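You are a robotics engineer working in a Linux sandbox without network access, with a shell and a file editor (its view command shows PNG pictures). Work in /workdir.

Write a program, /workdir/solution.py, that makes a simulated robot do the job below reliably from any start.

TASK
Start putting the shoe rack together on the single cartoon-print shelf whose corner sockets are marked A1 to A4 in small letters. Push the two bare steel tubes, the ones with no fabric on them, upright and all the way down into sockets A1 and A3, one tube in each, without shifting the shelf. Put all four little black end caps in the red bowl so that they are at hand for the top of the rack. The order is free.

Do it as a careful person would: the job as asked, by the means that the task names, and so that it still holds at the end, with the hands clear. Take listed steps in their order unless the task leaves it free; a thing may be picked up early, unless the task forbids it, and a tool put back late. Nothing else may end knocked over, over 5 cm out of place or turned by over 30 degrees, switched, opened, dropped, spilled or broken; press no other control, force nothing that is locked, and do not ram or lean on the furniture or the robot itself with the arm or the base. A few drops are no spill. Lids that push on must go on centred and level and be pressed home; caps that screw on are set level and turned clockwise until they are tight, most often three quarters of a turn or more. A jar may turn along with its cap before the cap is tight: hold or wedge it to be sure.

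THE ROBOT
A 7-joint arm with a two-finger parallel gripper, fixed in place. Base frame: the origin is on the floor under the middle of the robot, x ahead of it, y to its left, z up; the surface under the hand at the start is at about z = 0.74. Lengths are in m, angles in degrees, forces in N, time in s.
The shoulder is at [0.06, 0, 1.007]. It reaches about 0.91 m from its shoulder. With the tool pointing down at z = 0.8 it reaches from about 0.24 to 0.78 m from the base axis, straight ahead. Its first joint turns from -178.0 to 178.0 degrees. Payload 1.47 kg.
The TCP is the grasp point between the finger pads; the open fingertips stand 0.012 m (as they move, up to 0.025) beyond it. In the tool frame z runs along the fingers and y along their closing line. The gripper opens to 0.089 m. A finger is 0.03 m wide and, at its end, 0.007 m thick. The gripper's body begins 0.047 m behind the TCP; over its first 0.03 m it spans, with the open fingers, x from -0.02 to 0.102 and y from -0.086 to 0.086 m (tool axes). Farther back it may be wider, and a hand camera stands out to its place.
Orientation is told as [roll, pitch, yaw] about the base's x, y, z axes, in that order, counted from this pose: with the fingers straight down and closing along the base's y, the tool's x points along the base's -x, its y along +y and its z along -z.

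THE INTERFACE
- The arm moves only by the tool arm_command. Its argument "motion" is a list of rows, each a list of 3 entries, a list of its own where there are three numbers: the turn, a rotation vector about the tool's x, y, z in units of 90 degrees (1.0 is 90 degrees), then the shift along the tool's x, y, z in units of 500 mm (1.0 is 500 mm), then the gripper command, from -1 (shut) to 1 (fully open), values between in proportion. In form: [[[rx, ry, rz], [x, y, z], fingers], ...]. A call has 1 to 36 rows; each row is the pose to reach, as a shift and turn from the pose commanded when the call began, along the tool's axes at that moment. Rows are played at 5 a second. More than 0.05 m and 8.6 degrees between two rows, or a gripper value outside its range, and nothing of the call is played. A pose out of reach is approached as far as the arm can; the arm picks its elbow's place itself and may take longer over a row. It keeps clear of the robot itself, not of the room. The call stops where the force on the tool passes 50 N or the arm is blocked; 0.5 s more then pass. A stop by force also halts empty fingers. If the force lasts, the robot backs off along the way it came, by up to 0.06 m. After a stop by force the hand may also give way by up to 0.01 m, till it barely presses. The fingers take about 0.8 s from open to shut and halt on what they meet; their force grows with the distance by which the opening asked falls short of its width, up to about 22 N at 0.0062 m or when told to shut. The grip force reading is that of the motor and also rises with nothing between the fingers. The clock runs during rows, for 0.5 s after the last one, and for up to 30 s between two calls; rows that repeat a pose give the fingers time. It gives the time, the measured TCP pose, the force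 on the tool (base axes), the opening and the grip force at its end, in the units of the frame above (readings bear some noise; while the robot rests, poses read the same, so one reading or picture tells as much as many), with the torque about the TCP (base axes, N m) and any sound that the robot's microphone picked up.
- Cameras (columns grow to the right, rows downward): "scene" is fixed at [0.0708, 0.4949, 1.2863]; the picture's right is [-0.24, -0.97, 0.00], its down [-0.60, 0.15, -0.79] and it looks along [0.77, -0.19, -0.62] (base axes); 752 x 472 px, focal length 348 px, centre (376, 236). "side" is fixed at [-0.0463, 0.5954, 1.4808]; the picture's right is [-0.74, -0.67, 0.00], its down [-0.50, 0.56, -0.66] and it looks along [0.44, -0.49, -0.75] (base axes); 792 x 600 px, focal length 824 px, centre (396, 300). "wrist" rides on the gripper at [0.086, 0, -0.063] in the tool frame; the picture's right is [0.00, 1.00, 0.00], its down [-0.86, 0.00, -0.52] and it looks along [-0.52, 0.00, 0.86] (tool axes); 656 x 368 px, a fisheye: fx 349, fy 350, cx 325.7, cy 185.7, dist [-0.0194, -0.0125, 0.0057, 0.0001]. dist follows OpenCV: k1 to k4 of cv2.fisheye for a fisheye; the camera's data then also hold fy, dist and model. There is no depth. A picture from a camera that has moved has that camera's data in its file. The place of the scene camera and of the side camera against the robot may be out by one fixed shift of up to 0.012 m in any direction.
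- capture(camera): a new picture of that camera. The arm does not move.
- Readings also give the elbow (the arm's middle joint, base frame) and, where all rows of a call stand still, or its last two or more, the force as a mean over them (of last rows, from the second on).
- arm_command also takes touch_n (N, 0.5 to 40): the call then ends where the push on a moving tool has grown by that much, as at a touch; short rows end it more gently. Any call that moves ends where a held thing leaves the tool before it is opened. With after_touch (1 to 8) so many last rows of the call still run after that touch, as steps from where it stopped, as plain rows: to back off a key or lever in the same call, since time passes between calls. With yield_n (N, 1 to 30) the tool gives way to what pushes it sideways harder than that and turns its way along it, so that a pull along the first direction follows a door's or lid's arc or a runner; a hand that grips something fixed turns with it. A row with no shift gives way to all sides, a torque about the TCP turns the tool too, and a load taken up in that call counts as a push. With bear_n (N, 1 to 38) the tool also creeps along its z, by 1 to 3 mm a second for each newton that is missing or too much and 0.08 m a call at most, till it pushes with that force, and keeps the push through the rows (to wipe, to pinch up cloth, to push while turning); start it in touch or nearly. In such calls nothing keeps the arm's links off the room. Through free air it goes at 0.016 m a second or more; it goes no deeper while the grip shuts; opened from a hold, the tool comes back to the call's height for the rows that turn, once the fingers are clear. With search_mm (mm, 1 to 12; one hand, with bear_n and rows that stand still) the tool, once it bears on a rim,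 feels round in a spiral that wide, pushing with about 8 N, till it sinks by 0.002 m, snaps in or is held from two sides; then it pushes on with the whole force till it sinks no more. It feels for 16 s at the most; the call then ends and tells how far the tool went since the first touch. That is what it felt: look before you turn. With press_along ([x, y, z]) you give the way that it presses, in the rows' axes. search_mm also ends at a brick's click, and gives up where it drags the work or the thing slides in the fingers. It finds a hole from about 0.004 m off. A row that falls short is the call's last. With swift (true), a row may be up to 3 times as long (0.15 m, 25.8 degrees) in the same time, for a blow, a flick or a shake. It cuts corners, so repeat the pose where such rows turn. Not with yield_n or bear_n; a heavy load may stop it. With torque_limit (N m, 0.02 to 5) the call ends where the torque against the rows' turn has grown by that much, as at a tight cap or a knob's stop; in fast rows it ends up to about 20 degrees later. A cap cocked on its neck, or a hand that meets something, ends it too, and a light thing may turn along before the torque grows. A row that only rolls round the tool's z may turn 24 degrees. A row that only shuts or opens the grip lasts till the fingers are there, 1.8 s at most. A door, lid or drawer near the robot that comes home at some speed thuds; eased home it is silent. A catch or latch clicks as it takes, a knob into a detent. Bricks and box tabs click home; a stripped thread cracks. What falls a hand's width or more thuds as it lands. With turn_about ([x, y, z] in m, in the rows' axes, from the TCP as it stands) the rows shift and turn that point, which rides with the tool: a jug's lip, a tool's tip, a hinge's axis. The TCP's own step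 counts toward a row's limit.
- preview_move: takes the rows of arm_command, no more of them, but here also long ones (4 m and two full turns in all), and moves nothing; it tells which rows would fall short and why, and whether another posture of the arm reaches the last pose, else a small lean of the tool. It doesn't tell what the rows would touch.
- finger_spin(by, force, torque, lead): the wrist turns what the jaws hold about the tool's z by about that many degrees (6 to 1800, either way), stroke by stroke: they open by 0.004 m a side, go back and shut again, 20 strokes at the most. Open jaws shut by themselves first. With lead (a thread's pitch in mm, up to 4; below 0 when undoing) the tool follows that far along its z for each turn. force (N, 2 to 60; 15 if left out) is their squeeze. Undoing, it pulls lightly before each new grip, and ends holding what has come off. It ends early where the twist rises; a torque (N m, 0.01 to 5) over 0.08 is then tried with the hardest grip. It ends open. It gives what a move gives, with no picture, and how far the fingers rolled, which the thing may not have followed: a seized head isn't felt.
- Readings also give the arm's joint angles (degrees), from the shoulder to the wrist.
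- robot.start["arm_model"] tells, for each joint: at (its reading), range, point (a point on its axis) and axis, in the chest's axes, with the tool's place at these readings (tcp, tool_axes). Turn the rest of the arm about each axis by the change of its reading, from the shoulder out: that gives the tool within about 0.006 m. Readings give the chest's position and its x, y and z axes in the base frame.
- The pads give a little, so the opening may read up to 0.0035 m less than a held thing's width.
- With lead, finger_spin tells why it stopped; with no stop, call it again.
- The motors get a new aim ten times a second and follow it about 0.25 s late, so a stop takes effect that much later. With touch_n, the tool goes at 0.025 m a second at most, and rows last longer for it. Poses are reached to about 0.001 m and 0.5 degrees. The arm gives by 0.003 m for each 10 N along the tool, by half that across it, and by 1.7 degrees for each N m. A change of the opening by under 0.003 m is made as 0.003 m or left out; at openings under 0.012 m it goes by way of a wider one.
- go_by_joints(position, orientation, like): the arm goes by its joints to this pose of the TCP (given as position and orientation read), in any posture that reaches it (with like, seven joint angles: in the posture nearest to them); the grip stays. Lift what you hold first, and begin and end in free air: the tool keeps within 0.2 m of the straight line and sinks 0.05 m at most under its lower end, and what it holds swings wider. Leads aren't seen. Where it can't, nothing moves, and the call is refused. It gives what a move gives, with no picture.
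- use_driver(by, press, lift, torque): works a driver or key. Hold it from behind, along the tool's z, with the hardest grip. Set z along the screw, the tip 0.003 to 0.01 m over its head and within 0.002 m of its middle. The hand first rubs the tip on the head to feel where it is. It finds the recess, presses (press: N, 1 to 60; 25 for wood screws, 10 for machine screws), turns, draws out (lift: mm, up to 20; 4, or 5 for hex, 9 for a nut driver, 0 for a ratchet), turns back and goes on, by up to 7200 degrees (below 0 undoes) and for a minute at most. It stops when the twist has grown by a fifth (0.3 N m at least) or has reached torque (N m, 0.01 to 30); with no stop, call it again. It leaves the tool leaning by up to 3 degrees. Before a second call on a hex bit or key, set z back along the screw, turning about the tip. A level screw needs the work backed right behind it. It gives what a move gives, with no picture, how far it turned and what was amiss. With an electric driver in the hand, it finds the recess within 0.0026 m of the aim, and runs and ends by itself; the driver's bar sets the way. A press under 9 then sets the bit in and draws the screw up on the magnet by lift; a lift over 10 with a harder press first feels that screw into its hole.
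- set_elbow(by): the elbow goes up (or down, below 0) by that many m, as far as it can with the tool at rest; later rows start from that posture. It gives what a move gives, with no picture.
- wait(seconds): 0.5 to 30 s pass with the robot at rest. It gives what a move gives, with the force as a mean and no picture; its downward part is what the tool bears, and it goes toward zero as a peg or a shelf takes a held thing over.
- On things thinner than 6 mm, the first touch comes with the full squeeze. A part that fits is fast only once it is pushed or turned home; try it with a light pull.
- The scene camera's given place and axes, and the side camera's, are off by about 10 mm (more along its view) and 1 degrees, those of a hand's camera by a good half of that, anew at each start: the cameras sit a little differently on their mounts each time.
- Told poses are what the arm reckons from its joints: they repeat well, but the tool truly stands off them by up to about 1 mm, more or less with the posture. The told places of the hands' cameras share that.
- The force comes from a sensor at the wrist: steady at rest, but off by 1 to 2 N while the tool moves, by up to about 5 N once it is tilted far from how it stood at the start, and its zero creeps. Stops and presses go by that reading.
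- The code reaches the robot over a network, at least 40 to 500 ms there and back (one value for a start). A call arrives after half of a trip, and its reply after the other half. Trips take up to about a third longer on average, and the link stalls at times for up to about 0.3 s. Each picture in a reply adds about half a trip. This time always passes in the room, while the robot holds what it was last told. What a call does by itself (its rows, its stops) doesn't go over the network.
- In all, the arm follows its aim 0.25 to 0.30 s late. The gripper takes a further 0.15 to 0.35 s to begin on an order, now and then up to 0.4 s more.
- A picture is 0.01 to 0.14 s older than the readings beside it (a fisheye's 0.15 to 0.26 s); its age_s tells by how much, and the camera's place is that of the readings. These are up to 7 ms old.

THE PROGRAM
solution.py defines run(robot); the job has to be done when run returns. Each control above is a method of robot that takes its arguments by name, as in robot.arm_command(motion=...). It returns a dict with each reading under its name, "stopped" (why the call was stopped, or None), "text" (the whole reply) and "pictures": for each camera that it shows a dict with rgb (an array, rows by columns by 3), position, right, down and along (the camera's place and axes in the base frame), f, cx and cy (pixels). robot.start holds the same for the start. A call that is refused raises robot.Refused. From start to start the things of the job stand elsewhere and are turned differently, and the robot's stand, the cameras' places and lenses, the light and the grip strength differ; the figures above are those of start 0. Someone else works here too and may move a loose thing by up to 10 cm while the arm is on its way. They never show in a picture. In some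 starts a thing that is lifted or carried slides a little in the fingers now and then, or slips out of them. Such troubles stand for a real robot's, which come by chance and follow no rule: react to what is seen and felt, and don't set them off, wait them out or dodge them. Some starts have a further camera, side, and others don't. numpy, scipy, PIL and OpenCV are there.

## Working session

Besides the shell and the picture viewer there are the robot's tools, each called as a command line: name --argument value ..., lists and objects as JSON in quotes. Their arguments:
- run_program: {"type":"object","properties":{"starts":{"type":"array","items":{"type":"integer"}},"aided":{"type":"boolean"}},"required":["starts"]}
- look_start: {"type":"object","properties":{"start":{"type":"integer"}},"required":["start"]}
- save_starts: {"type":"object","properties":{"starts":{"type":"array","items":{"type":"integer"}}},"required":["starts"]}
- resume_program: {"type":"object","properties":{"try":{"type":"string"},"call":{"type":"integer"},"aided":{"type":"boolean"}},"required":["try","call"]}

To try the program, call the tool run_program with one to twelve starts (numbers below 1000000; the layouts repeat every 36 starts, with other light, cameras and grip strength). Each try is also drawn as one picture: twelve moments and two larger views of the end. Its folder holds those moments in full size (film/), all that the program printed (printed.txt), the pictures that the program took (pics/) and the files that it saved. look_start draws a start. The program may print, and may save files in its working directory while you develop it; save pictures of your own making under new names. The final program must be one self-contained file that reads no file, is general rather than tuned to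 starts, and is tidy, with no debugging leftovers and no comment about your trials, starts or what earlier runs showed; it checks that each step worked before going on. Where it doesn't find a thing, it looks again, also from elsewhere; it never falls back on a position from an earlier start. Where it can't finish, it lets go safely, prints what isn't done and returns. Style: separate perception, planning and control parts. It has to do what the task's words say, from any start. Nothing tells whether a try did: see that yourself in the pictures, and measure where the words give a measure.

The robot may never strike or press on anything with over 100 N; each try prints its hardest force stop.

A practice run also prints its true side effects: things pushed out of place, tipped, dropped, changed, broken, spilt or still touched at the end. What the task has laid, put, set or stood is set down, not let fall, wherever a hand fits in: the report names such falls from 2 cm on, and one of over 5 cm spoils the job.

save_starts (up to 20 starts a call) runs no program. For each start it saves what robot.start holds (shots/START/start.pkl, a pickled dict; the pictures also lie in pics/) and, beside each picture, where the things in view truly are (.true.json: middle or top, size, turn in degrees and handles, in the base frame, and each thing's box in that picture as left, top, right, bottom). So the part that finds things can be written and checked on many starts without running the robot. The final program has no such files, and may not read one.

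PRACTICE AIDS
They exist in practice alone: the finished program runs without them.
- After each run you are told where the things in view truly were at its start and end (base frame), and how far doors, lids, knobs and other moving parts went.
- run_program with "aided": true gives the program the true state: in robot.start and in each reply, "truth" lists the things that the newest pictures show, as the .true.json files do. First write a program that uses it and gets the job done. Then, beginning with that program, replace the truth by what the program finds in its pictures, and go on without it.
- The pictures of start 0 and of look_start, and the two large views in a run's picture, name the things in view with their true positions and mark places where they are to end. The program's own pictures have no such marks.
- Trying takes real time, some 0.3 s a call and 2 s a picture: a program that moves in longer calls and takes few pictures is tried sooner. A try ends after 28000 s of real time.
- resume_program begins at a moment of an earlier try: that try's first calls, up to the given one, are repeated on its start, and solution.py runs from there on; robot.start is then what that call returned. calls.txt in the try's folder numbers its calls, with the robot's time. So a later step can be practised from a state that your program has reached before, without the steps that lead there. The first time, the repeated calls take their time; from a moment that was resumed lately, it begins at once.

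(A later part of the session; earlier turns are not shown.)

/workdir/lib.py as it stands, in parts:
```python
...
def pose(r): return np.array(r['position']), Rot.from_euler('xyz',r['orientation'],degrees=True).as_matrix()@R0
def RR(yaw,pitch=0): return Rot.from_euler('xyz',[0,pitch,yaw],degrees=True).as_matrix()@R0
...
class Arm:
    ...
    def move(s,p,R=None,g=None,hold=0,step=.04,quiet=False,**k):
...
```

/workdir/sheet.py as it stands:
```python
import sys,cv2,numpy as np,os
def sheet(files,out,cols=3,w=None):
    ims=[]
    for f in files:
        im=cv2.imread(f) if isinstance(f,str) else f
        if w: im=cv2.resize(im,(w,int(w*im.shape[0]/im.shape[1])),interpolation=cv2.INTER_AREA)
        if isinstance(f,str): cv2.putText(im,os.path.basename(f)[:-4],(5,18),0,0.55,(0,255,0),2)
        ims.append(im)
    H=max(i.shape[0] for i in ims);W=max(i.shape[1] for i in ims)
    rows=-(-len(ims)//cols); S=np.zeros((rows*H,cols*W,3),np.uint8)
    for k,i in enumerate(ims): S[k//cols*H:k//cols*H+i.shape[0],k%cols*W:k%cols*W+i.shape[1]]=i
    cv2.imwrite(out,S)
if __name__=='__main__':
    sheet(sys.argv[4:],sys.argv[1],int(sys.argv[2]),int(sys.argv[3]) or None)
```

```bash
cd /workdir; d=$(ls -d runs/* | tail -1); grep -v "0.336, 0.148" $d/printed.txt | cut -c1-220; python3 sheet.py view/a.png 3 0 $(ls $d/pics/*wrist.png | tail -n +2)
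```

```text
[450.  60. 950.] at [450.1  59.1 950.5] [ 0.18 -0.12 -0.07] [0.0, 0.2, 0.3] [-0.04, -0.02, 0.0] 0.0307 0.0 [46.3, 3.3, -40.9, 115.0, 5.9, 82.2, -171.7] 1.9 
[402.46  56.42 828.78] at [402.2  57.1 829.4] [-0.13  0.11  0.24] [0.9, 0.1, 0.2] [-0.01, 0.05, 0.0] 0.0307 0.0 [10.4, 25.1, -6.1, 111.2, 8.5, 88.8, -175.2] 3.5 
[402.46  56.42 778.78] at [402.3  57.  778.5] [-0.07  0.01  0.27] [0.3, -0.1, -0.1] [0.02, 0.04, -0.01] 0.0307 0.1 [7.7, 30.8, -3.0, 111.9, 8.0, 82.2, -175.2] 4.9 
[402.46  56.42 758.78] at [402.5  56.8 768.7] [-0.14  0.01  0.24] [0.1, -0.2, 1.1] [0.0, 0.01, -0.03] 0.0307 0.0 [7.5, 32.0, -2.8, 111.9, 8.0, 80.9, -175.3] 6.7 stopped in row 5: the force on the tool changed by as much 
[402.5  56.8 769.5] at [402.6  56.8 769.6] [-0.15 -0.09  0.24] [0.4, 0.0, 0.5] [-0.01, -0.01, -0.01] 0.0307 0.1 [7.5, 31.9, -2.8, 111.9, 8.0, 81.0, -175.2] 7.7 
[402.5  56.8 769.5] at [402.5  56.8 769.5] [-0.15 -0.09  0.24] [0.3, -0.2, 0.3] [0.02, 0.0, -0.03] 0.0099 22.2 [7.5, 31.9, -2.8, 111.9, 8.0, 81.0, -175.2] 9.7 
     {'name': 'short steel tube', 'centre': [0.373, 0.059, 0.745], 'size': [0.165, 0.01, 0.01], 'yaw': -5.0, 'tilt': 1, 'foot_top_z': [0.74, 0.75]}
     {'name': 'A-marked shoe rack shelf', 'centre': [0.665, 0.205, 0.759], 'size': [0.244, 0.44, 0.038], 'yaw': 5.0, 'tilt': 0, 'foot_top_z': [0.74, 0.778]}
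tip [62.1   0.15 96.47] [0.71 0.   0.71]
[402.5  56.8 799.5] at [401.9  56.7 799.3] [-0.15 -0.09  0.24] [0.2, -0.1, -0.1] [0.0, 0.01, -0.02] 0.0099 21.6 [7.2, 28.1, -2.6, 112.0, 7.6, 84.6, -174.6] 11.9 
     {'name': 'short steel tube', 'centre': [0.373, 0.059, 0.775], 'size': [0.165, 0.01, 0.01], 'yaw': -5.0, 'tilt': 1, 'foot_top_z': [0.77, 0.78]}
     {'name': 'A-marked shoe rack shelf', 'centre': [0.665, 0.205, 0.759], 'size': [0.244, 0.44, 0.038], 'yaw': 5.0, 'tilt': 0, 'foot_top_z': [0.74, 0.778]}
[450.  60. 920.] at [449.6  60.2 920.5] [-0.03 -0.4   0.1 ] [0.2, 0.3, 0.3] [-0.05, 0.02, -0.01] 0.0099 21.7 [9.9, -11.4, -1.0, 137.2, -0.3, 53.8, -166.0] 14.6 
[500.  30. 930.] at [499.5  29.4 929.6] [0.03 0.12 0.13] [0.1, 0.3, -0.5] [-0.04, -0.02, -0.03] 0.0099 21.9 [-8.6, -10.9, 26.8, 143.4, -58.1, 43.9, -68.9] 17.0 
     {'name': 'short steel tube', 'centre': [0.515, 0.011, 0.9], 'size': [0.165, 0.01, 0.01], 'yaw': -15.0, 'tilt': 90, 'foot_top_z': [0.817, 0.982]}
     {'name': 'A-marked shoe rack shelf', 'centre': [0.665, 0.205, 0.759], 'size': [0.244, 0.44, 0.038], 'yaw': 5.0, 'tilt': 0, 'foot_top_z': [0.74, 0.778]}
     {'name': 'B-marked shoe rack shelf', 'centre': [0.836, -0.165, 0.835], 'size': [0.244, 0.44, 0.038], 'yaw': -82.0, 'tilt': 0, 'foot_top_z': [0.816, 0.854]}
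     {'name': 'C-marked shoe rack shelf', 'centre': [0.834, -0.15, 0.797], 'size': [0.244, 0.44, 0.038], 'yaw': -82.0, 'tilt': 0, 'foot_top_z': [0.778, 0.816]}
     {'name': 'D-marked shoe rack shelf', 'centre': [0.836, -0.165, 0.759], 'size': [0.244, 0.44, 0.038], 'yaw': -82.0, 'tilt': 0, 'foot_top_z': [0.74, 0.778]}
[554.26   2.52 910.12] at [554.5   1.9 909.9] [ 0.06 -0.23  0.01] [-0.3, 0.3, -0.6] [-0.06, -0.04, 0.0] 0.0099 22.4 [-12.1, 1.1, 24.4, 135.0, -68.5, 42.7, -65.1] 19.1 
     {'name': 'short steel tube', 'centre': [0.569, -0.017, 0.88], 'size': [0.165, 0.01, 0.01], 'yaw': -53.0, 'tilt': 90, 'foot_top_z': [0.797, 0.962]}
     {'name': 'A-marked shoe rack shelf', 'centre': [0.665, 0.205, 0.759], 'size': [0.244, 0.44, 0.038], 'yaw': 5.0, 'tilt': 0, 'foot_top_z': [0.74, 0.778]}
     {'name': 'B-marked shoe rack shelf', 'centre': [0.836, -0.165, 0.835], 'size': [0.244, 0.44, 0.038], 'yaw': -82.0, 'tilt': 0, 'foot_top_z': [0.816, 0.854]}
     {'name': 'C-marked shoe rack shelf', 'centre': [0.834, -0.15, 0.797], 'size': [0.244, 0.44, 0.038], 'yaw': -82.0, 'tilt': 0, 'foot_top_z': [0.778, 0.816]}
     {'name': 'D-marked shoe rack shelf', 'centre': [0.836, -0.165, 0.759], 'size': [0.244, 0.44, 0.038], 'yaw': -82.0, 'tilt': 0, 'foot_top_z': [0.74, 0.778]}
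[554.26   2.52 894.12] at [554.4   2.5 893.7] [ 0.01 -0.17 -0.06] [0.3, 0.1, -0.3] [0.0, 0.03, -0.03] 0.0099 21.9 [-11.9, 3.4, 24.3, 135.1, -71.5, 42.7, -61.7] 20.7 
     {'name': 'short steel tube', 'centre': [0.57, -0.016, 0.864], 'size': [0.165, 0.01, 0.01], 'yaw': -46.0, 'tilt': 90, 'foot_top_z': [0.781, 0.946]}
     {'name': 'A-marked shoe rack shelf', 'centre': [0.665, 0.205, 0.759], 'size': [0.244, 0.44, 0.038], 'yaw': 5.0, 'tilt': 0, 'foot_top_z': [0.74, 0.778]}
     {'name': 'C-marked shoe rack shelf', 'centre': [0.834, -0.15, 0.797], 'size': [0.244, 0.44, 0.038], 'yaw': -82.0, 'tilt': 0, 'foot_top_z': [0.778, 0.816]}
     {'name': 'B-marked shoe rack shelf', 'centre': [0.836, -0.165, 0.835], 'size': [0.244, 0.44, 0.038], 'yaw': -82.0, 'tilt': 0, 'foot_top_z': [0.816, 0.854]}
     {'name': 'D-marked shoe rack shelf', 'centre': [0.836, -0.165, 0.759], 'size': [0.244, 0.44, 0.038], 'yaw': -82.0, 'tilt': 0, 'foot_top_z': [0.74, 0.778]}
[554.26   2.52 892.12] at [554.5   2.7 891.9] [ 0.06 -0.23  0.01] [0.1, 0.3, -0.2] [-0.02, 0.01, -0.03] 0.0099 21.9 [-11.9, 3.6, 24.2, 135.1, -71.9, 42.7, -61.3] 22.3 
[554.26   2.52 890.12] at [554.5   2.5 890.1] [ 0.06 -0.23  0.01] [-0.1, 0.1, -0.1] [0.01, 0.0, 0.0] 0.0099 21.4 [-11.8, 3.9, 24.2, 135.1, -72.3, 42.7, -60.9] 23.2 
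[554.26   2.52 888.12] at [554.4   2.6 887.9] [ 0.06 -0.23  0.01] [-0.2, 0.0, -0.2] [0.01, -0.01, 0.02] 0.0099 21.8 [-11.8, 4.2, 24.2, 135.1, -72.7, 42.7, -60.5] 24.2 
[554.26   2.52 886.12] at [554.5   2.6 885.7] [ 0.06 -0.23  0.01] [0.2, 0.4, 0.0] [-0.03, 0.04, -0.04] 0.0099 22.1 [-11.8, 4.6, 24.1, 135.1, -73.1, 42.7, -60.0] 25.1 
     {'name': 'short steel tube', 'centre': [0.57, -0.016, 0.856], 'size': [0.165, 0.01, 0.01], 'yaw': -62.0, 'tilt': 90, 'foot_top_z': [0.773, 0.938]}
     {'name': 'A-marked shoe rack shelf', 'centre': [0.665, 0.205, 0.759], 'size': [0.244, 0.44, 0.038], 'yaw': 5.0, 'tilt': 0, 'foot_top_z': [0.74, 0.778]}
     {'name': 'C-marked shoe rack shelf', 'centre': [0.834, -0.15, 0.797], 'size': [0.244, 0.44, 0.038], 'yaw': -82.0, 'tilt': 0, 'foot_top_z': [0.778, 0.816]}
     {'name': 'B-marked shoe rack shelf', 'centre': [0.836, -0.165, 0.835], 'size': [0.244, 0.44, 0.038], 'yaw': -82.0, 'tilt': 0, 'foot_top_z': [0.816, 0.854]}
     {'name': 'D-marked shoe rack shelf', 'centre': [0.836, -0.165, 0.759], 'size': [0.244, 0.44, 0.038], 'yaw': -82.0, 'tilt': 0, 'foot_top_z': [0.74, 0.778]}
[554.26   2.52 884.12] at [554.5   2.8 884.7] [ 0.06 -0.23  0.01] [0.0, 0.3, 0.1] [0.0, 0.02, -0.01] 0.0099 21.9 [-11.8, 4.7, 24.1, 135.1, -73.3, 42.7, -59.8] 26.7 
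[554.26   2.52 882.12] at [554.7   2.8 883.4] [-0.02 -0.29  0.01] [-0.1, 0.0, 1.6] [-0.08, -0.05, -0.01] 0.0099 21.9 [-11.7, 5.0, 24.1, 135.0, -73.7, 42.8, -59.4] 27.6 
[554.26   2.52 880.12] at [554.6   2.8 882.1] [-0.09 -0.35 -0.09] [-0.2, -0.2, 3.8] [-0.11, -0.07, 0.0] 0.0099 21.9 [-11.6, 5.2, 24.1, 135.0, -74.2, 42.9, -58.9] 28.6 
[554.26   2.52 878.12] at [554.2   2.6 880.6] [-0.08 -0.53 -0.05] [0.3, 0.1, 5.0] [-0.09, -0.11, -0.01] 0.0099 21.6 [-11.6, 5.3, 24.0, 135.2, -74.7, 42.7, -58.3] 29.6 
     {'name': 'short steel tube', 'centre': [0.57, -0.016, 0.85], 'size': [0.165, 0.01, 0.01], 'yaw': -61.0, 'tilt': 90, 'foot_top_z': [0.767, 0.932]}
     {'name': 'A-marked shoe rack shelf', 'centre': [0.665, 0.205, 0.759], 'size': [0.244, 0.44, 0.038], 'yaw': 5.0, 'tilt': 0, 'foot_top_z': [0.74, 0.778]}
     {'name': 'C-marked shoe rack shelf', 'centre': [0.834, -0.15, 0.797], 'size': [0.244, 0.44, 0.038], 'yaw': -82.0, 'tilt': 0, 'foot_top_z': [0.778, 0.816]}
     {'name': 'B-marked shoe rack shelf', 'centre': [0.836, -0.165, 0.835], 'size': [0.244, 0.44, 0.038], 'yaw': -82.0, 'tilt': 0, 'foot_top_z': [0.816, 0.854]}
     {'name': 'D-marked shoe rack shelf', 'centre': [0.836, -0.165, 0.759], 'size': [0.244, 0.44, 0.038], 'yaw': -82.0, 'tilt': 0, 'foot_top_z': [0.74, 0.778]}
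[554.26   2.52 876.12] at [554.9   2.9 878.6] [-0.17 -0.42 -0.09] [-0.1, -0.1, 4.3] [-0.09, -0.05, -0.02] 0.0099 22.3 [-11.5, 5.7, 24.0, 135.0, -74.8, 42.9, -58.2] 31.1 
[554.26   2.52 874.12] at [554.9   2.8 876.7] [-0.13 -0.47 -0.02] [-0.1, -0.2, 4.2] [-0.13, -0.05, -0.04] 0.0099 22.3 [-11.5, 6.1, 24.0, 135.0, -75.4, 43.0, -57.6] 32.1 
[554.26   2.52 872.12] at [554.6   3.  874.8] [-0.16 -0.59 -0.04] [0.7, -0.4, 4.1] [-0.12, -0.06, -0.04] 0.0099 21.8 [-11.4, 6.3, 23.9, 135.0, -75.8, 43.0, -57.1] 33.0 
[554.26   2.52 870.12] at [554.8   2.5 873.7] [-0.08 -0.53 -0.05] [0.1, 0.3, 5.8] [-0.07, -0.03, -0.03] 0.0099 21.5 [-11.4, 6.5, 23.9, 135.0, -76.1, 42.8, -56.9] 34.0 
     {'name': 'short steel tube', 'centre': [0.57, -0.016, 0.844], 'size': [0.165, 0.01, 0.01], 'yaw': -37.0, 'tilt': 90, 'foot_top_z': [0.761, 0.926]}
     {'name': 'A-marked shoe rack shelf', 'centre': [0.665, 0.205, 0.759], 'size': [0.244, 0.44, 0.038], 'yaw': 5.0, 'tilt': 0, 'foot_top_z': [0.74, 0.778]}
     {'name': 'C-marked shoe rack shelf', 'centre': [0.834, -0.15, 0.797], 'size': [0.244, 0.44, 0.038], 'yaw': -82.0, 'tilt': 0, 'foot_top_z': [0.778, 0.816]}
     {'name': 'B-marked shoe rack shelf', 'centre': [0.836, -0.165, 0.835], 'size': [0.244, 0.44, 0.038], 'yaw': -82.0, 'tilt': 0, 'foot_top_z': [0.816, 0.854]}
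     {'name': 'D-marked shoe rack shelf', 'centre': [0.836, -0.165, 0.759], 'size': [0.244, 0.44, 0.038], 'yaw': -82.0, 'tilt': 0, 'foot_top_z': [0.74, 0.778]}
[554.26   2.52 868.12] at [554.9   3.1 872.8] [-0.24 -0.65 -0.04] [-0.4, -0.5, 7.9] [-0.14, -0.1, 0.0] 0.0099 21.8 [-11.3, 6.7, 23.9, 135.0, -76.4, 43.2, -56.4] 35.6 
[554.26   2.52 866.12] at [555.1   2.9 872.1] [-0.27 -0.77 -0.07] [-0.8, 0.1, 9.9] [-0.17, -0.12, -0.02] 0.0099 22.3 [-11.3, 6.8, 23.9, 135.0, -76.8, 43.1, -56.1] 36.5 
     {'name': 'short steel tube', 'centre': [0.57, -0.016, 0.842], 'size': [0.165, 0.01, 0.01], 'yaw': -6.0, 'tilt': 90, 'foot_top_z': [0.76, 0.925]}
     {'name': 'A-marked shoe rack shelf', 'centre': [0.665, 0.205, 0.759], 'size': [0.244, 0.44, 0.038], 'yaw': 5.0, 'tilt': 0, 'foot_top_z': [0.74, 0.778]}
     {'name': 'C-marked shoe rack shelf', 'centre': [0.834, -0.15, 0.797], 'size': [0.244, 0.44, 0.038], 'yaw': -82.0, 'tilt': 0, 'foot_top_z': [0.778, 0.816]}
     {'name': 'B-marked shoe rack shelf', 'centre': [0.836, -0.165, 0.835], 'size': [0.244, 0.44, 0.038], 'yaw': -82.0, 'tilt': 0, 'foot_top_z': [0.816, 0.854]}
     {'name': 'D-marked shoe rack shelf', 'centre': [0.836, -0.165, 0.759], 'size': [0.244, 0.44, 0.038], 'yaw': -82.0, 'tilt': 0, 'foot_top_z': [0.74, 0.778]}
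[554.26   2.52 866.12] at [554.6   3.  872. ] [-0.35 -0.84 -0.07] [0.1, 0.2, -0.3] [-0.03, -0.02, -0.02] 0.0307 0.1 [-11.2, 6.7, 23.8, 135.1, -76.8, 43.2, -56.0] 39.9 
     {'name': 'short steel tube', 'centre': [0.57, -0.016, 0.842], 'size': [0.165, 0.01, 0.01], 'yaw': -6.0, 'tilt': 90, 'foot_top_z': [0.76, 0.925]}
     {'name': 'A-marked shoe rack shelf', 'centre': [0.665, 0.205, 0.759], 'size': [0.244, 0.44, 0.038], 'yaw': 5.0, 'tilt': 0, 'foot_top_z': [0.74, 0.778]}
     {'name': 'C-marked shoe rack shelf', 'centre': [0.834, -0.15, 0.797], 'size': [0.244, 0.44, 0.038], 'yaw': -82.0, 'tilt': 0, 'foot_top_z': [0.778, 0.816]}
     {'name': 'B-marked shoe rack shelf', 'centre': [0.836, -0.165, 0.835], 'size': [0.244, 0.44, 0.038], 'yaw': -82.0, 'tilt': 0, 'foot_top_z': [0.816, 0.854]}
     {'name': 'D-marked shoe rack shelf', 'centre': [0.836, -0.165, 0.759], 'size': [0.244, 0.44, 0.038], 'yaw': -82.0, 'tilt': 0, 'foot_top_z': [0.74, 0.778]}
[526.99  35.02 908.55] at [526.7  35.  908. ] [-0.09  0.11 -0.04] [-0.2, 0.2, -0.2] [-0.04, -0.04, -0.01] 0.0307 0.1 [-8.5, -1.9, 26.9, 138.1, -64.6, 45.8, -63.1] 41.7 
     {'name': 'short steel tube', 'centre': [0.57, -0.016, 0.842], 'size': [0.165, 0.01, 0.01], 'yaw': -6.0, 'tilt': 90, 'foot_top_z': [0.76, 0.925]}
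     {'name': 'A-marked shoe rack shelf', 'centre': [0.665, 0.205, 0.759], 'size': [0.244, 0.44, 0.038], 'yaw': 5.0, 'tilt': 0, 'foot_top_z': [0.74, 0.778]}
     {'name': 'C-marked shoe rack shelf', 'centre': [0.834, -0.15, 0.797], 'size': [0.244, 0.44, 0.038], 'yaw': -82.0, 'tilt': 0, 'foot_top_z': [0.778, 0.816]}
     {'name': 'B-marked shoe rack shelf', 'centre': [0.836, -0.165, 0.835], 'size': [0.244, 0.44, 0.038], 'yaw': -82.0, 'tilt': 0, 'foot_top_z': [0.816, 0.854]}
     {'name': 'D-marked shoe rack shelf', 'centre': [0.836, -0.165, 0.759], 'size': [0.244, 0.44, 0.038], 'yaw': -82.0, 'tilt': 0, 'foot_top_z': [0.74, 0.778]}
```

View /workdir/view/a.png

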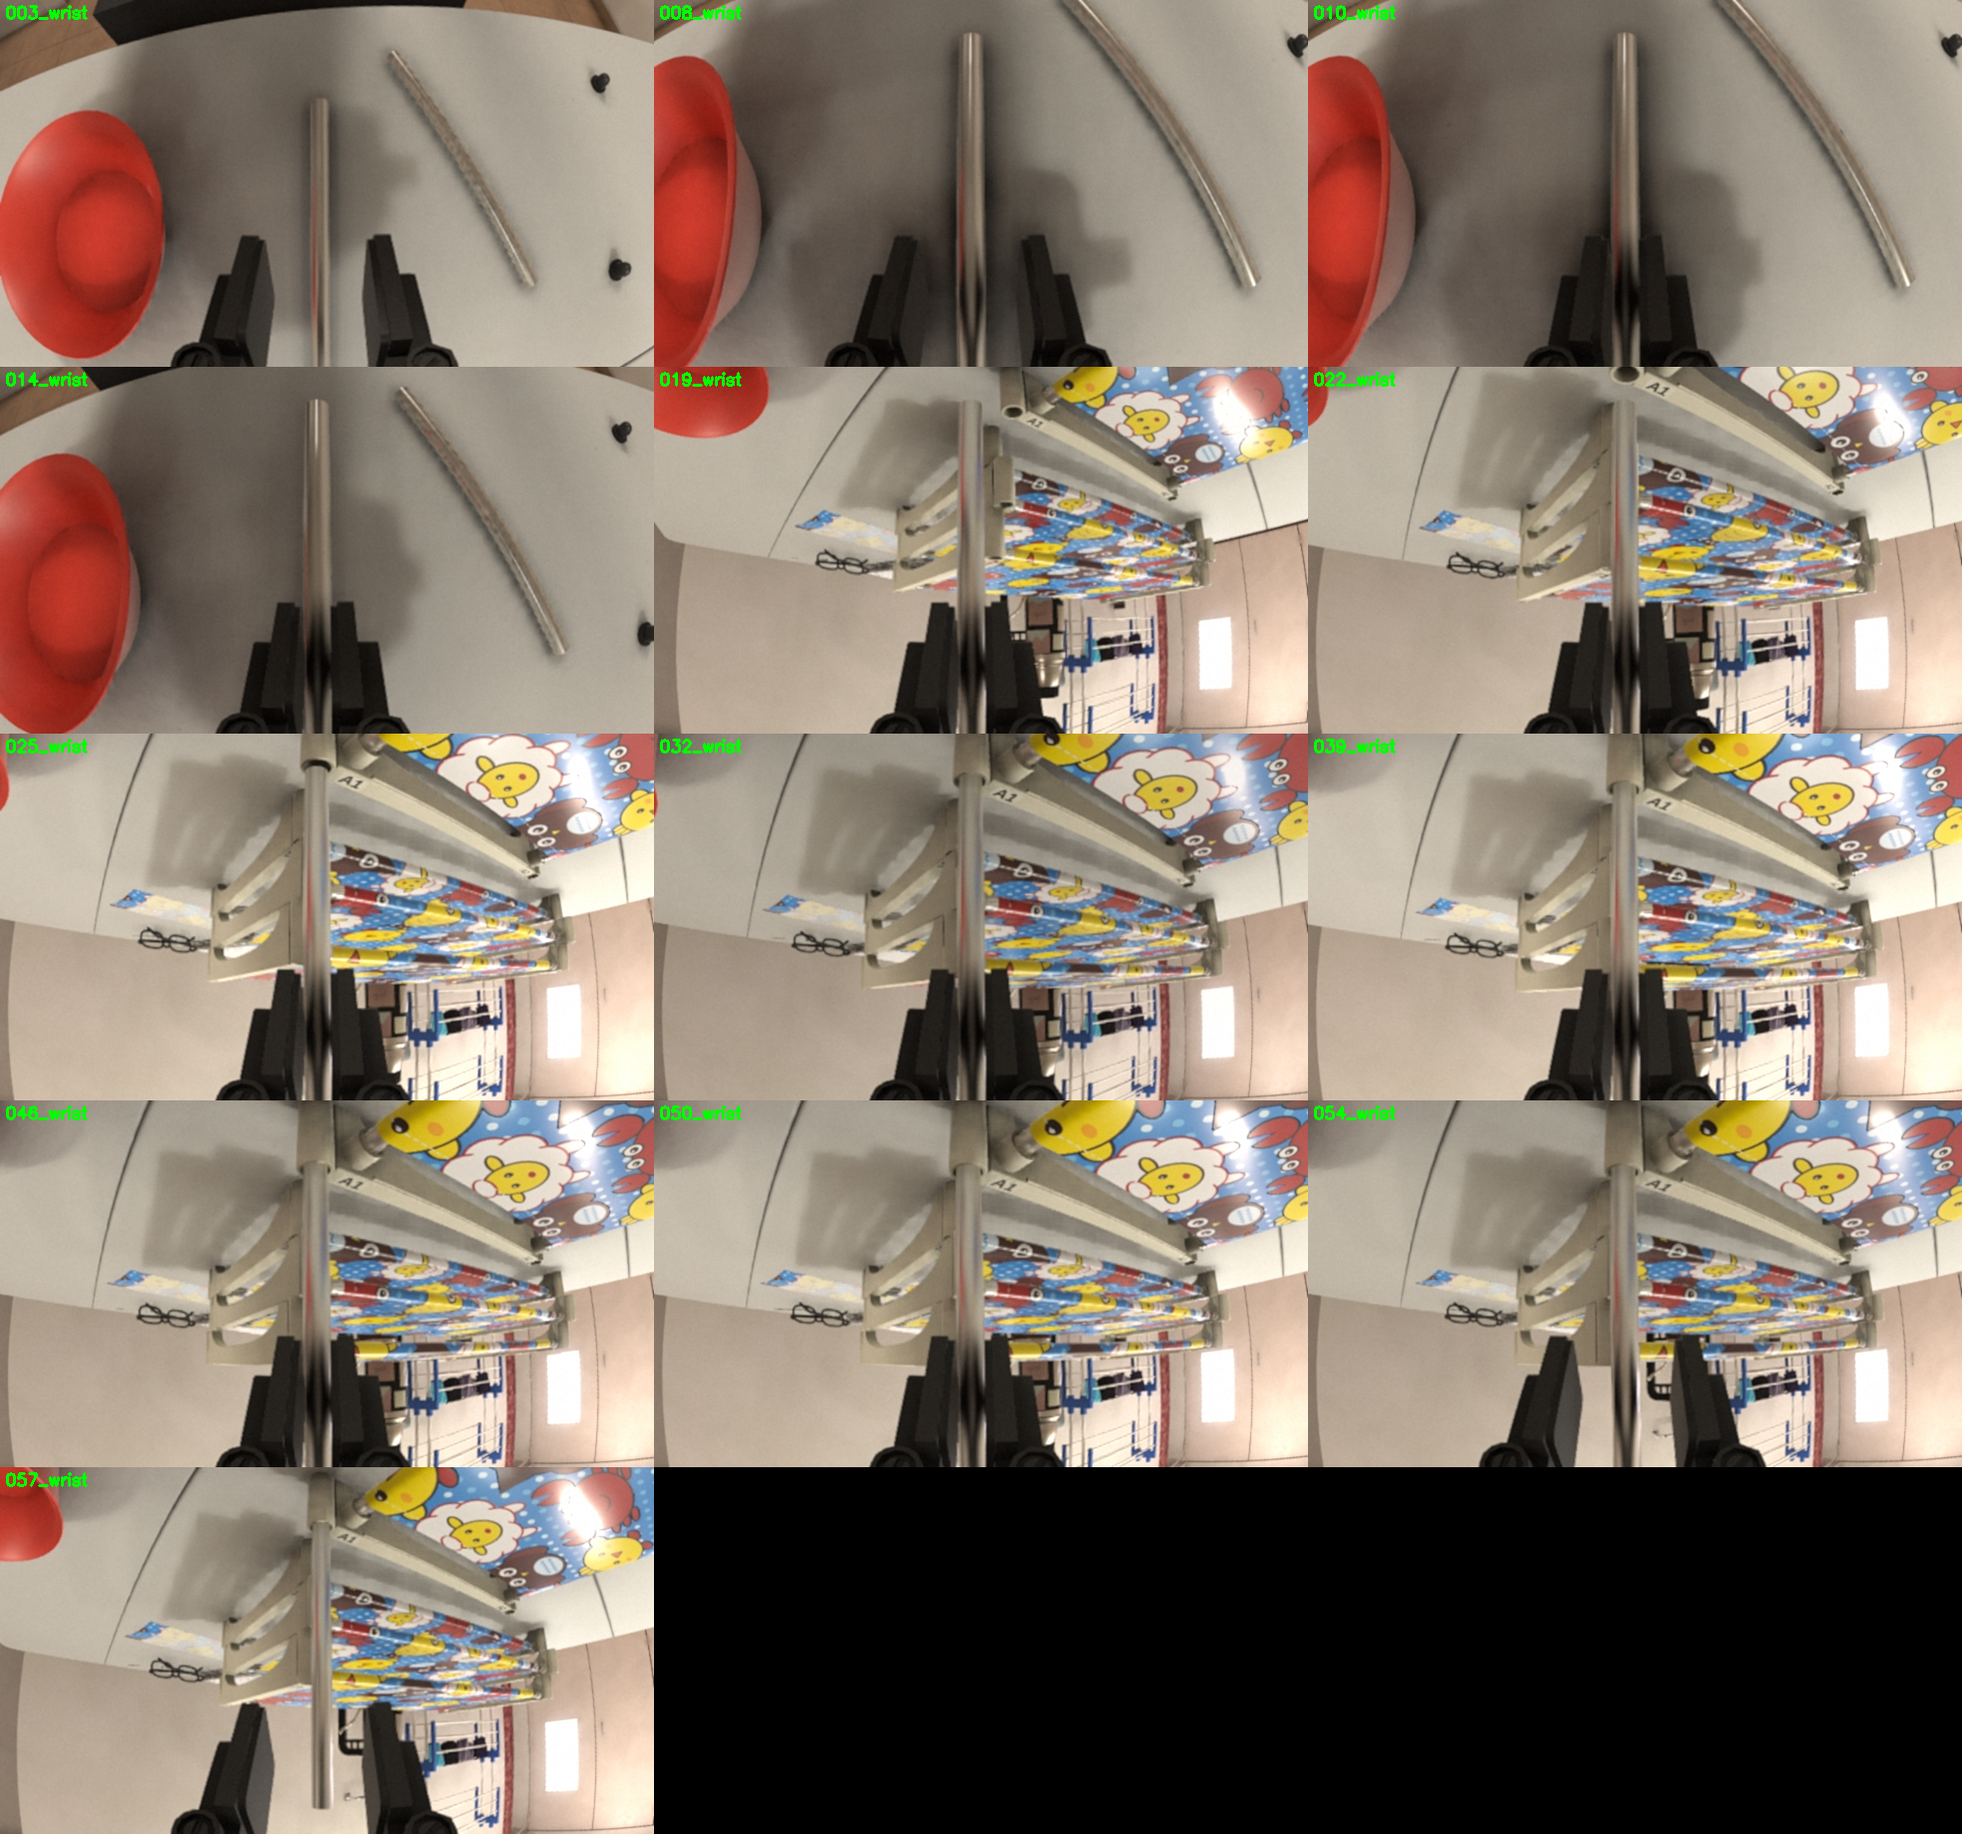

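```bash
cd /workdir; sed -n 14,22p runs/007_start0/calls.txt; cat > solution.py <<'E'
import sys; sys.path.insert(0,'/workdir')
from lib import *
def run(robot):
    a=Arm(robot); a.g=-1
    def truth():
        c=robot.capture(camera='side')
        t=[t for t in c['truth'] if 'tube' in t['name'] and t['tilt']>45][0]
        s=[t for t in c['truth'] if 'A1' in t['name']][0]
        return t['centre'],t['tilt'],s['top']
    tip=np.array([62.1,.15,96.47])*1e-3
    R=RR(-50,-45); s=np.array([.570,-.016,.778])
    u=np.array([np.cos(np.radians(-50)),np.sin(np.radians(-50)),0]); v=np.cross([0,0,1],u)
    for name,ax in (('v',v),('u',u)):
      for o in [1,-1,1.5,-1.5,2,-2,3,-3,4.5]:
        p=s+ax*o*1e-3-R@tip
        a.move(p+[0,0,.006],R,quiet=True)
        for i in range(2):
            e=p+[0,0,.004]-pose(a.r)[0]
            a.move(a.pc+e,quiet=True)
        e0=(pose(a.r)[0]-(s-R@tip))*1e3
        a.move(a.pc-[0,0,.009],step=.001,touch_n=2,quiet=True)
        e=(pose(a.r)[0]-(s-R@tip))*1e3
        print(name,o,'from %.1f %.1f'%(e0@u,e0@v),'to %.1f %.1f z %.1f'%(e@u,e@v,e[2]),a.r['contact_force'],a.r['ft_torque'],bool(a.r['stopped']),truth())
        a.move(a.pc+[0,0,.012],quiet=True)
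E
```

```text
14 14.6 s arm_command
15 17.0 s arm_command
16 17.2 s capture
17 17.5 s capture
18 19.1 s arm_command
19 19.4 s capture
20 19.6 s capture
21 20.7 s arm_command
22 20.9 s capture
```

resume_program --try "runs/007_start0" --call 19 --aided true

```text
start 0: the program ran to its end; ended at 141 s after 108 calls; force stops 0; side effects: spare tube is still touched; picture: runs/008_start0/film.png
truly, at the start (base frame, m): short steel tube middle [0.336, 0.148, 0.745], turned -157.0 degrees; socket marked A1 top [0.57, -0.016, 0.76], turned 5.0 degrees; short steel tube middle [0.373, 0.059, 0.745], turned -5.0 degrees; socket marked A3 top [0.533, 0.406, 0.76], turned 5.0 degrees; end cap middle [0.421, 0.264, 0.748], turned 146.0 degrees; plastic bowl middle [0.362, -0.077, 0.764], turned 125.0 degrees; end cap middle [0.277, 0.295, 0.748], turned 1.0 degrees; end cap middle [0.429, 0.378, 0.748], turned -48.0 degrees; end cap middle [0.333, 0.447, 0.748], turned -48.0 degrees
truly, at the end (base frame, m): short steel tube middle [0.336, 0.148, 0.745], turned -157.0 degrees; socket marked A1 top [0.569, -0.016, 0.76], turned 5.0 degrees; short steel tube middle [0.572, -0.02, 0.872], turned 75.0 degrees; socket marked A3 top [0.533, 0.405, 0.76], turned 5.0 degrees; end cap middle [0.421, 0.264, 0.748], turned 146.0 degrees; plastic bowl middle [0.362, -0.077, 0.764], turned 125.0 degrees; end cap middle [0.277, 0.295, 0.748], turned 1.0 degrees; end cap middle [0.429, 0.378, 0.748], turned -48.0 degrees; end cap middle [0.333, 0.447, 0.748], turned -48.0 degrees; A-marked shoe rack shelf middle [0.664, 0.204, 0.759], turned 5.0 degrees; B-marked shoe rack shelf middle [0.836, -0.165, 0.835], turned -82.0 degrees; C-marked shoe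 rack shelf middle [0.834, -0.15, 0.797], turned -82.0 degrees; D-marked shoe rack shelf middle [0.836, -0.165, 0.759], turned -82.0 degrees
v 1 from 0.2 0.3 to 0.3 0.3 z -3.9 [0.0, 0.1, -0.2] [0.0, 0.0, 0.0] False ([0.57, -0.016, 0.856], 90, [0.57, -0.016, 0.76])
v -1 from -0.3 -0.7 to -0.4 -0.4 z -4.9 [0.3, 0.5, -0.2] [-0.05, -0.04, -0.03] False ([0.569, -0.016, 0.855], 90, [0.569, -0.016, 0.76])
v 1.5 from -1.0 1.8 to -0.5 1.7 z -5.3 [0.2, -0.1, -0.2] [-0.03, 0.04, -0.04] False ([0.57, -0.015, 0.855], 90, [0.569, -0.016, 0.76])
v -1.5 from 0.0 -0.5 to -0.5 -0.6 z -5.4 [0.4, 0.5, 0.2] [-0.01, -0.01, -0.03] False ([0.569, -0.016, 0.855], 90, [0.569, -0.016, 0.76])
v 2 from -0.2 2.2 to 0.0 2.0 z -5.5 [-0.1, -0.1, -0.2] [-0.03, 0.01, -0.02] False ([0.571, -0.015, 0.855], 90, [0.57, -0.016, 0.76])
v -2 from -0.6 -1.9 to -0.3 -1.9 z -5.4 [0.0, 0.3, -0.2] [-0.02, 0.0, -0.02] False ([0.568, -0.017, 0.855], 90, [0.569, -0.016, 0.76])
v 3 from 0.0 3.3 to 0.3 3.2 z 0.1 [0.4, -0.3, -0.1] [-0.07, -0.02, -0.03] True ([0.572, -0.014, 0.86], 89, [0.569, -0.016, 0.76])
v -3 from 0.2 -2.9 to 0.1 -2.0 z -5.2 [0.3, 0.2, -0.1] [0.02, -0.01, 0.0] False ([0.568, -0.017, 0.855], 89, [0.568, -0.016, 0.76])
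v 4.5 from 0.2 4.4 to 0.1 4.6 z 0.5 [0.4, 0.1, 0.5] [-0.02, 0.0, -0.03] True ([0.573, -0.013, 0.86], 89, [0.568, -0.016, 0.76])
u 1 from 0.6 0.3 to 0.9 0.2 z -4.3 [-0.3, 0.3, 0.1] [-0.05, 0.01, -0.03] False ([0.57, -0.016, 0.856], 89, [0.568, -0.016, 0.76])
u -1 from -0.3 0.3 to -0.7 0.0 z -5.0 [0.4, 0.2, 0.1] [-0.06, 0.03, -0.07] False ([0.569, -0.016, 0.855], 90, [0.568, -0.016, 0.76])
u 1.5 from 1.6 -0.3 to 1.4 -0.1 z -5.3 [0.4, -0.1, -0.3] [0.01, 0.03, -0.03] False ([0.57, -0.017, 0.855], 89, [0.569, -0.016, 0.76])
u -1.5 from -2.2 -0.1 to -2.2 0.7 z -4.2 [-0.1, 0.0, 0.0] [-0.03, 0.01, -0.03] False ([0.569, -0.014, 0.856], 90, [0.569, -0.016, 0.76])
u 2 from 1.0 0.4 to 1.2 0.3 z -5.3 [0.3, 0.0, 0.0] [0.04, 0.05, -0.03] False ([0.57, -0.017, 0.855], 89, [0.569, -0.016, 0.76])
u -2 from -1.7 -0.6 to -1.4 -0.3 z -4.5 [0.2, 0.0, -0.4] [-0.02, -0.02, -0.02] False ([0.568, -0.015, 0.855], 90, [0.569, -0.016, 0.76])
u 3 from 3.6 0.2 to 2.7 -0.0 z -0.7 [0.4, 0.1, 0.0] [0.01, 0.06, -0.05] True ([0.571, -0.018, 0.859], 90, [0.569, -0.016, 0.76])
u -3 from -2.2 -0.5 to -1.9 -0.2 z -5.3 [0.3, 0.0, -0.2] [-0.04, -0.01, -0.03] False ([0.568, -0.015, 0.855], 91, [0.569, -0.016, 0.76])
u 4.5 from 4.9 -0.6 to 5.2 -0.2 z 0.5 [0.2, 0.1, 0.5] [0.01, -0.02, 0.0] True ([0.573, -0.02, 0.86], 90, [0.569, -0.016, 0.76])
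```

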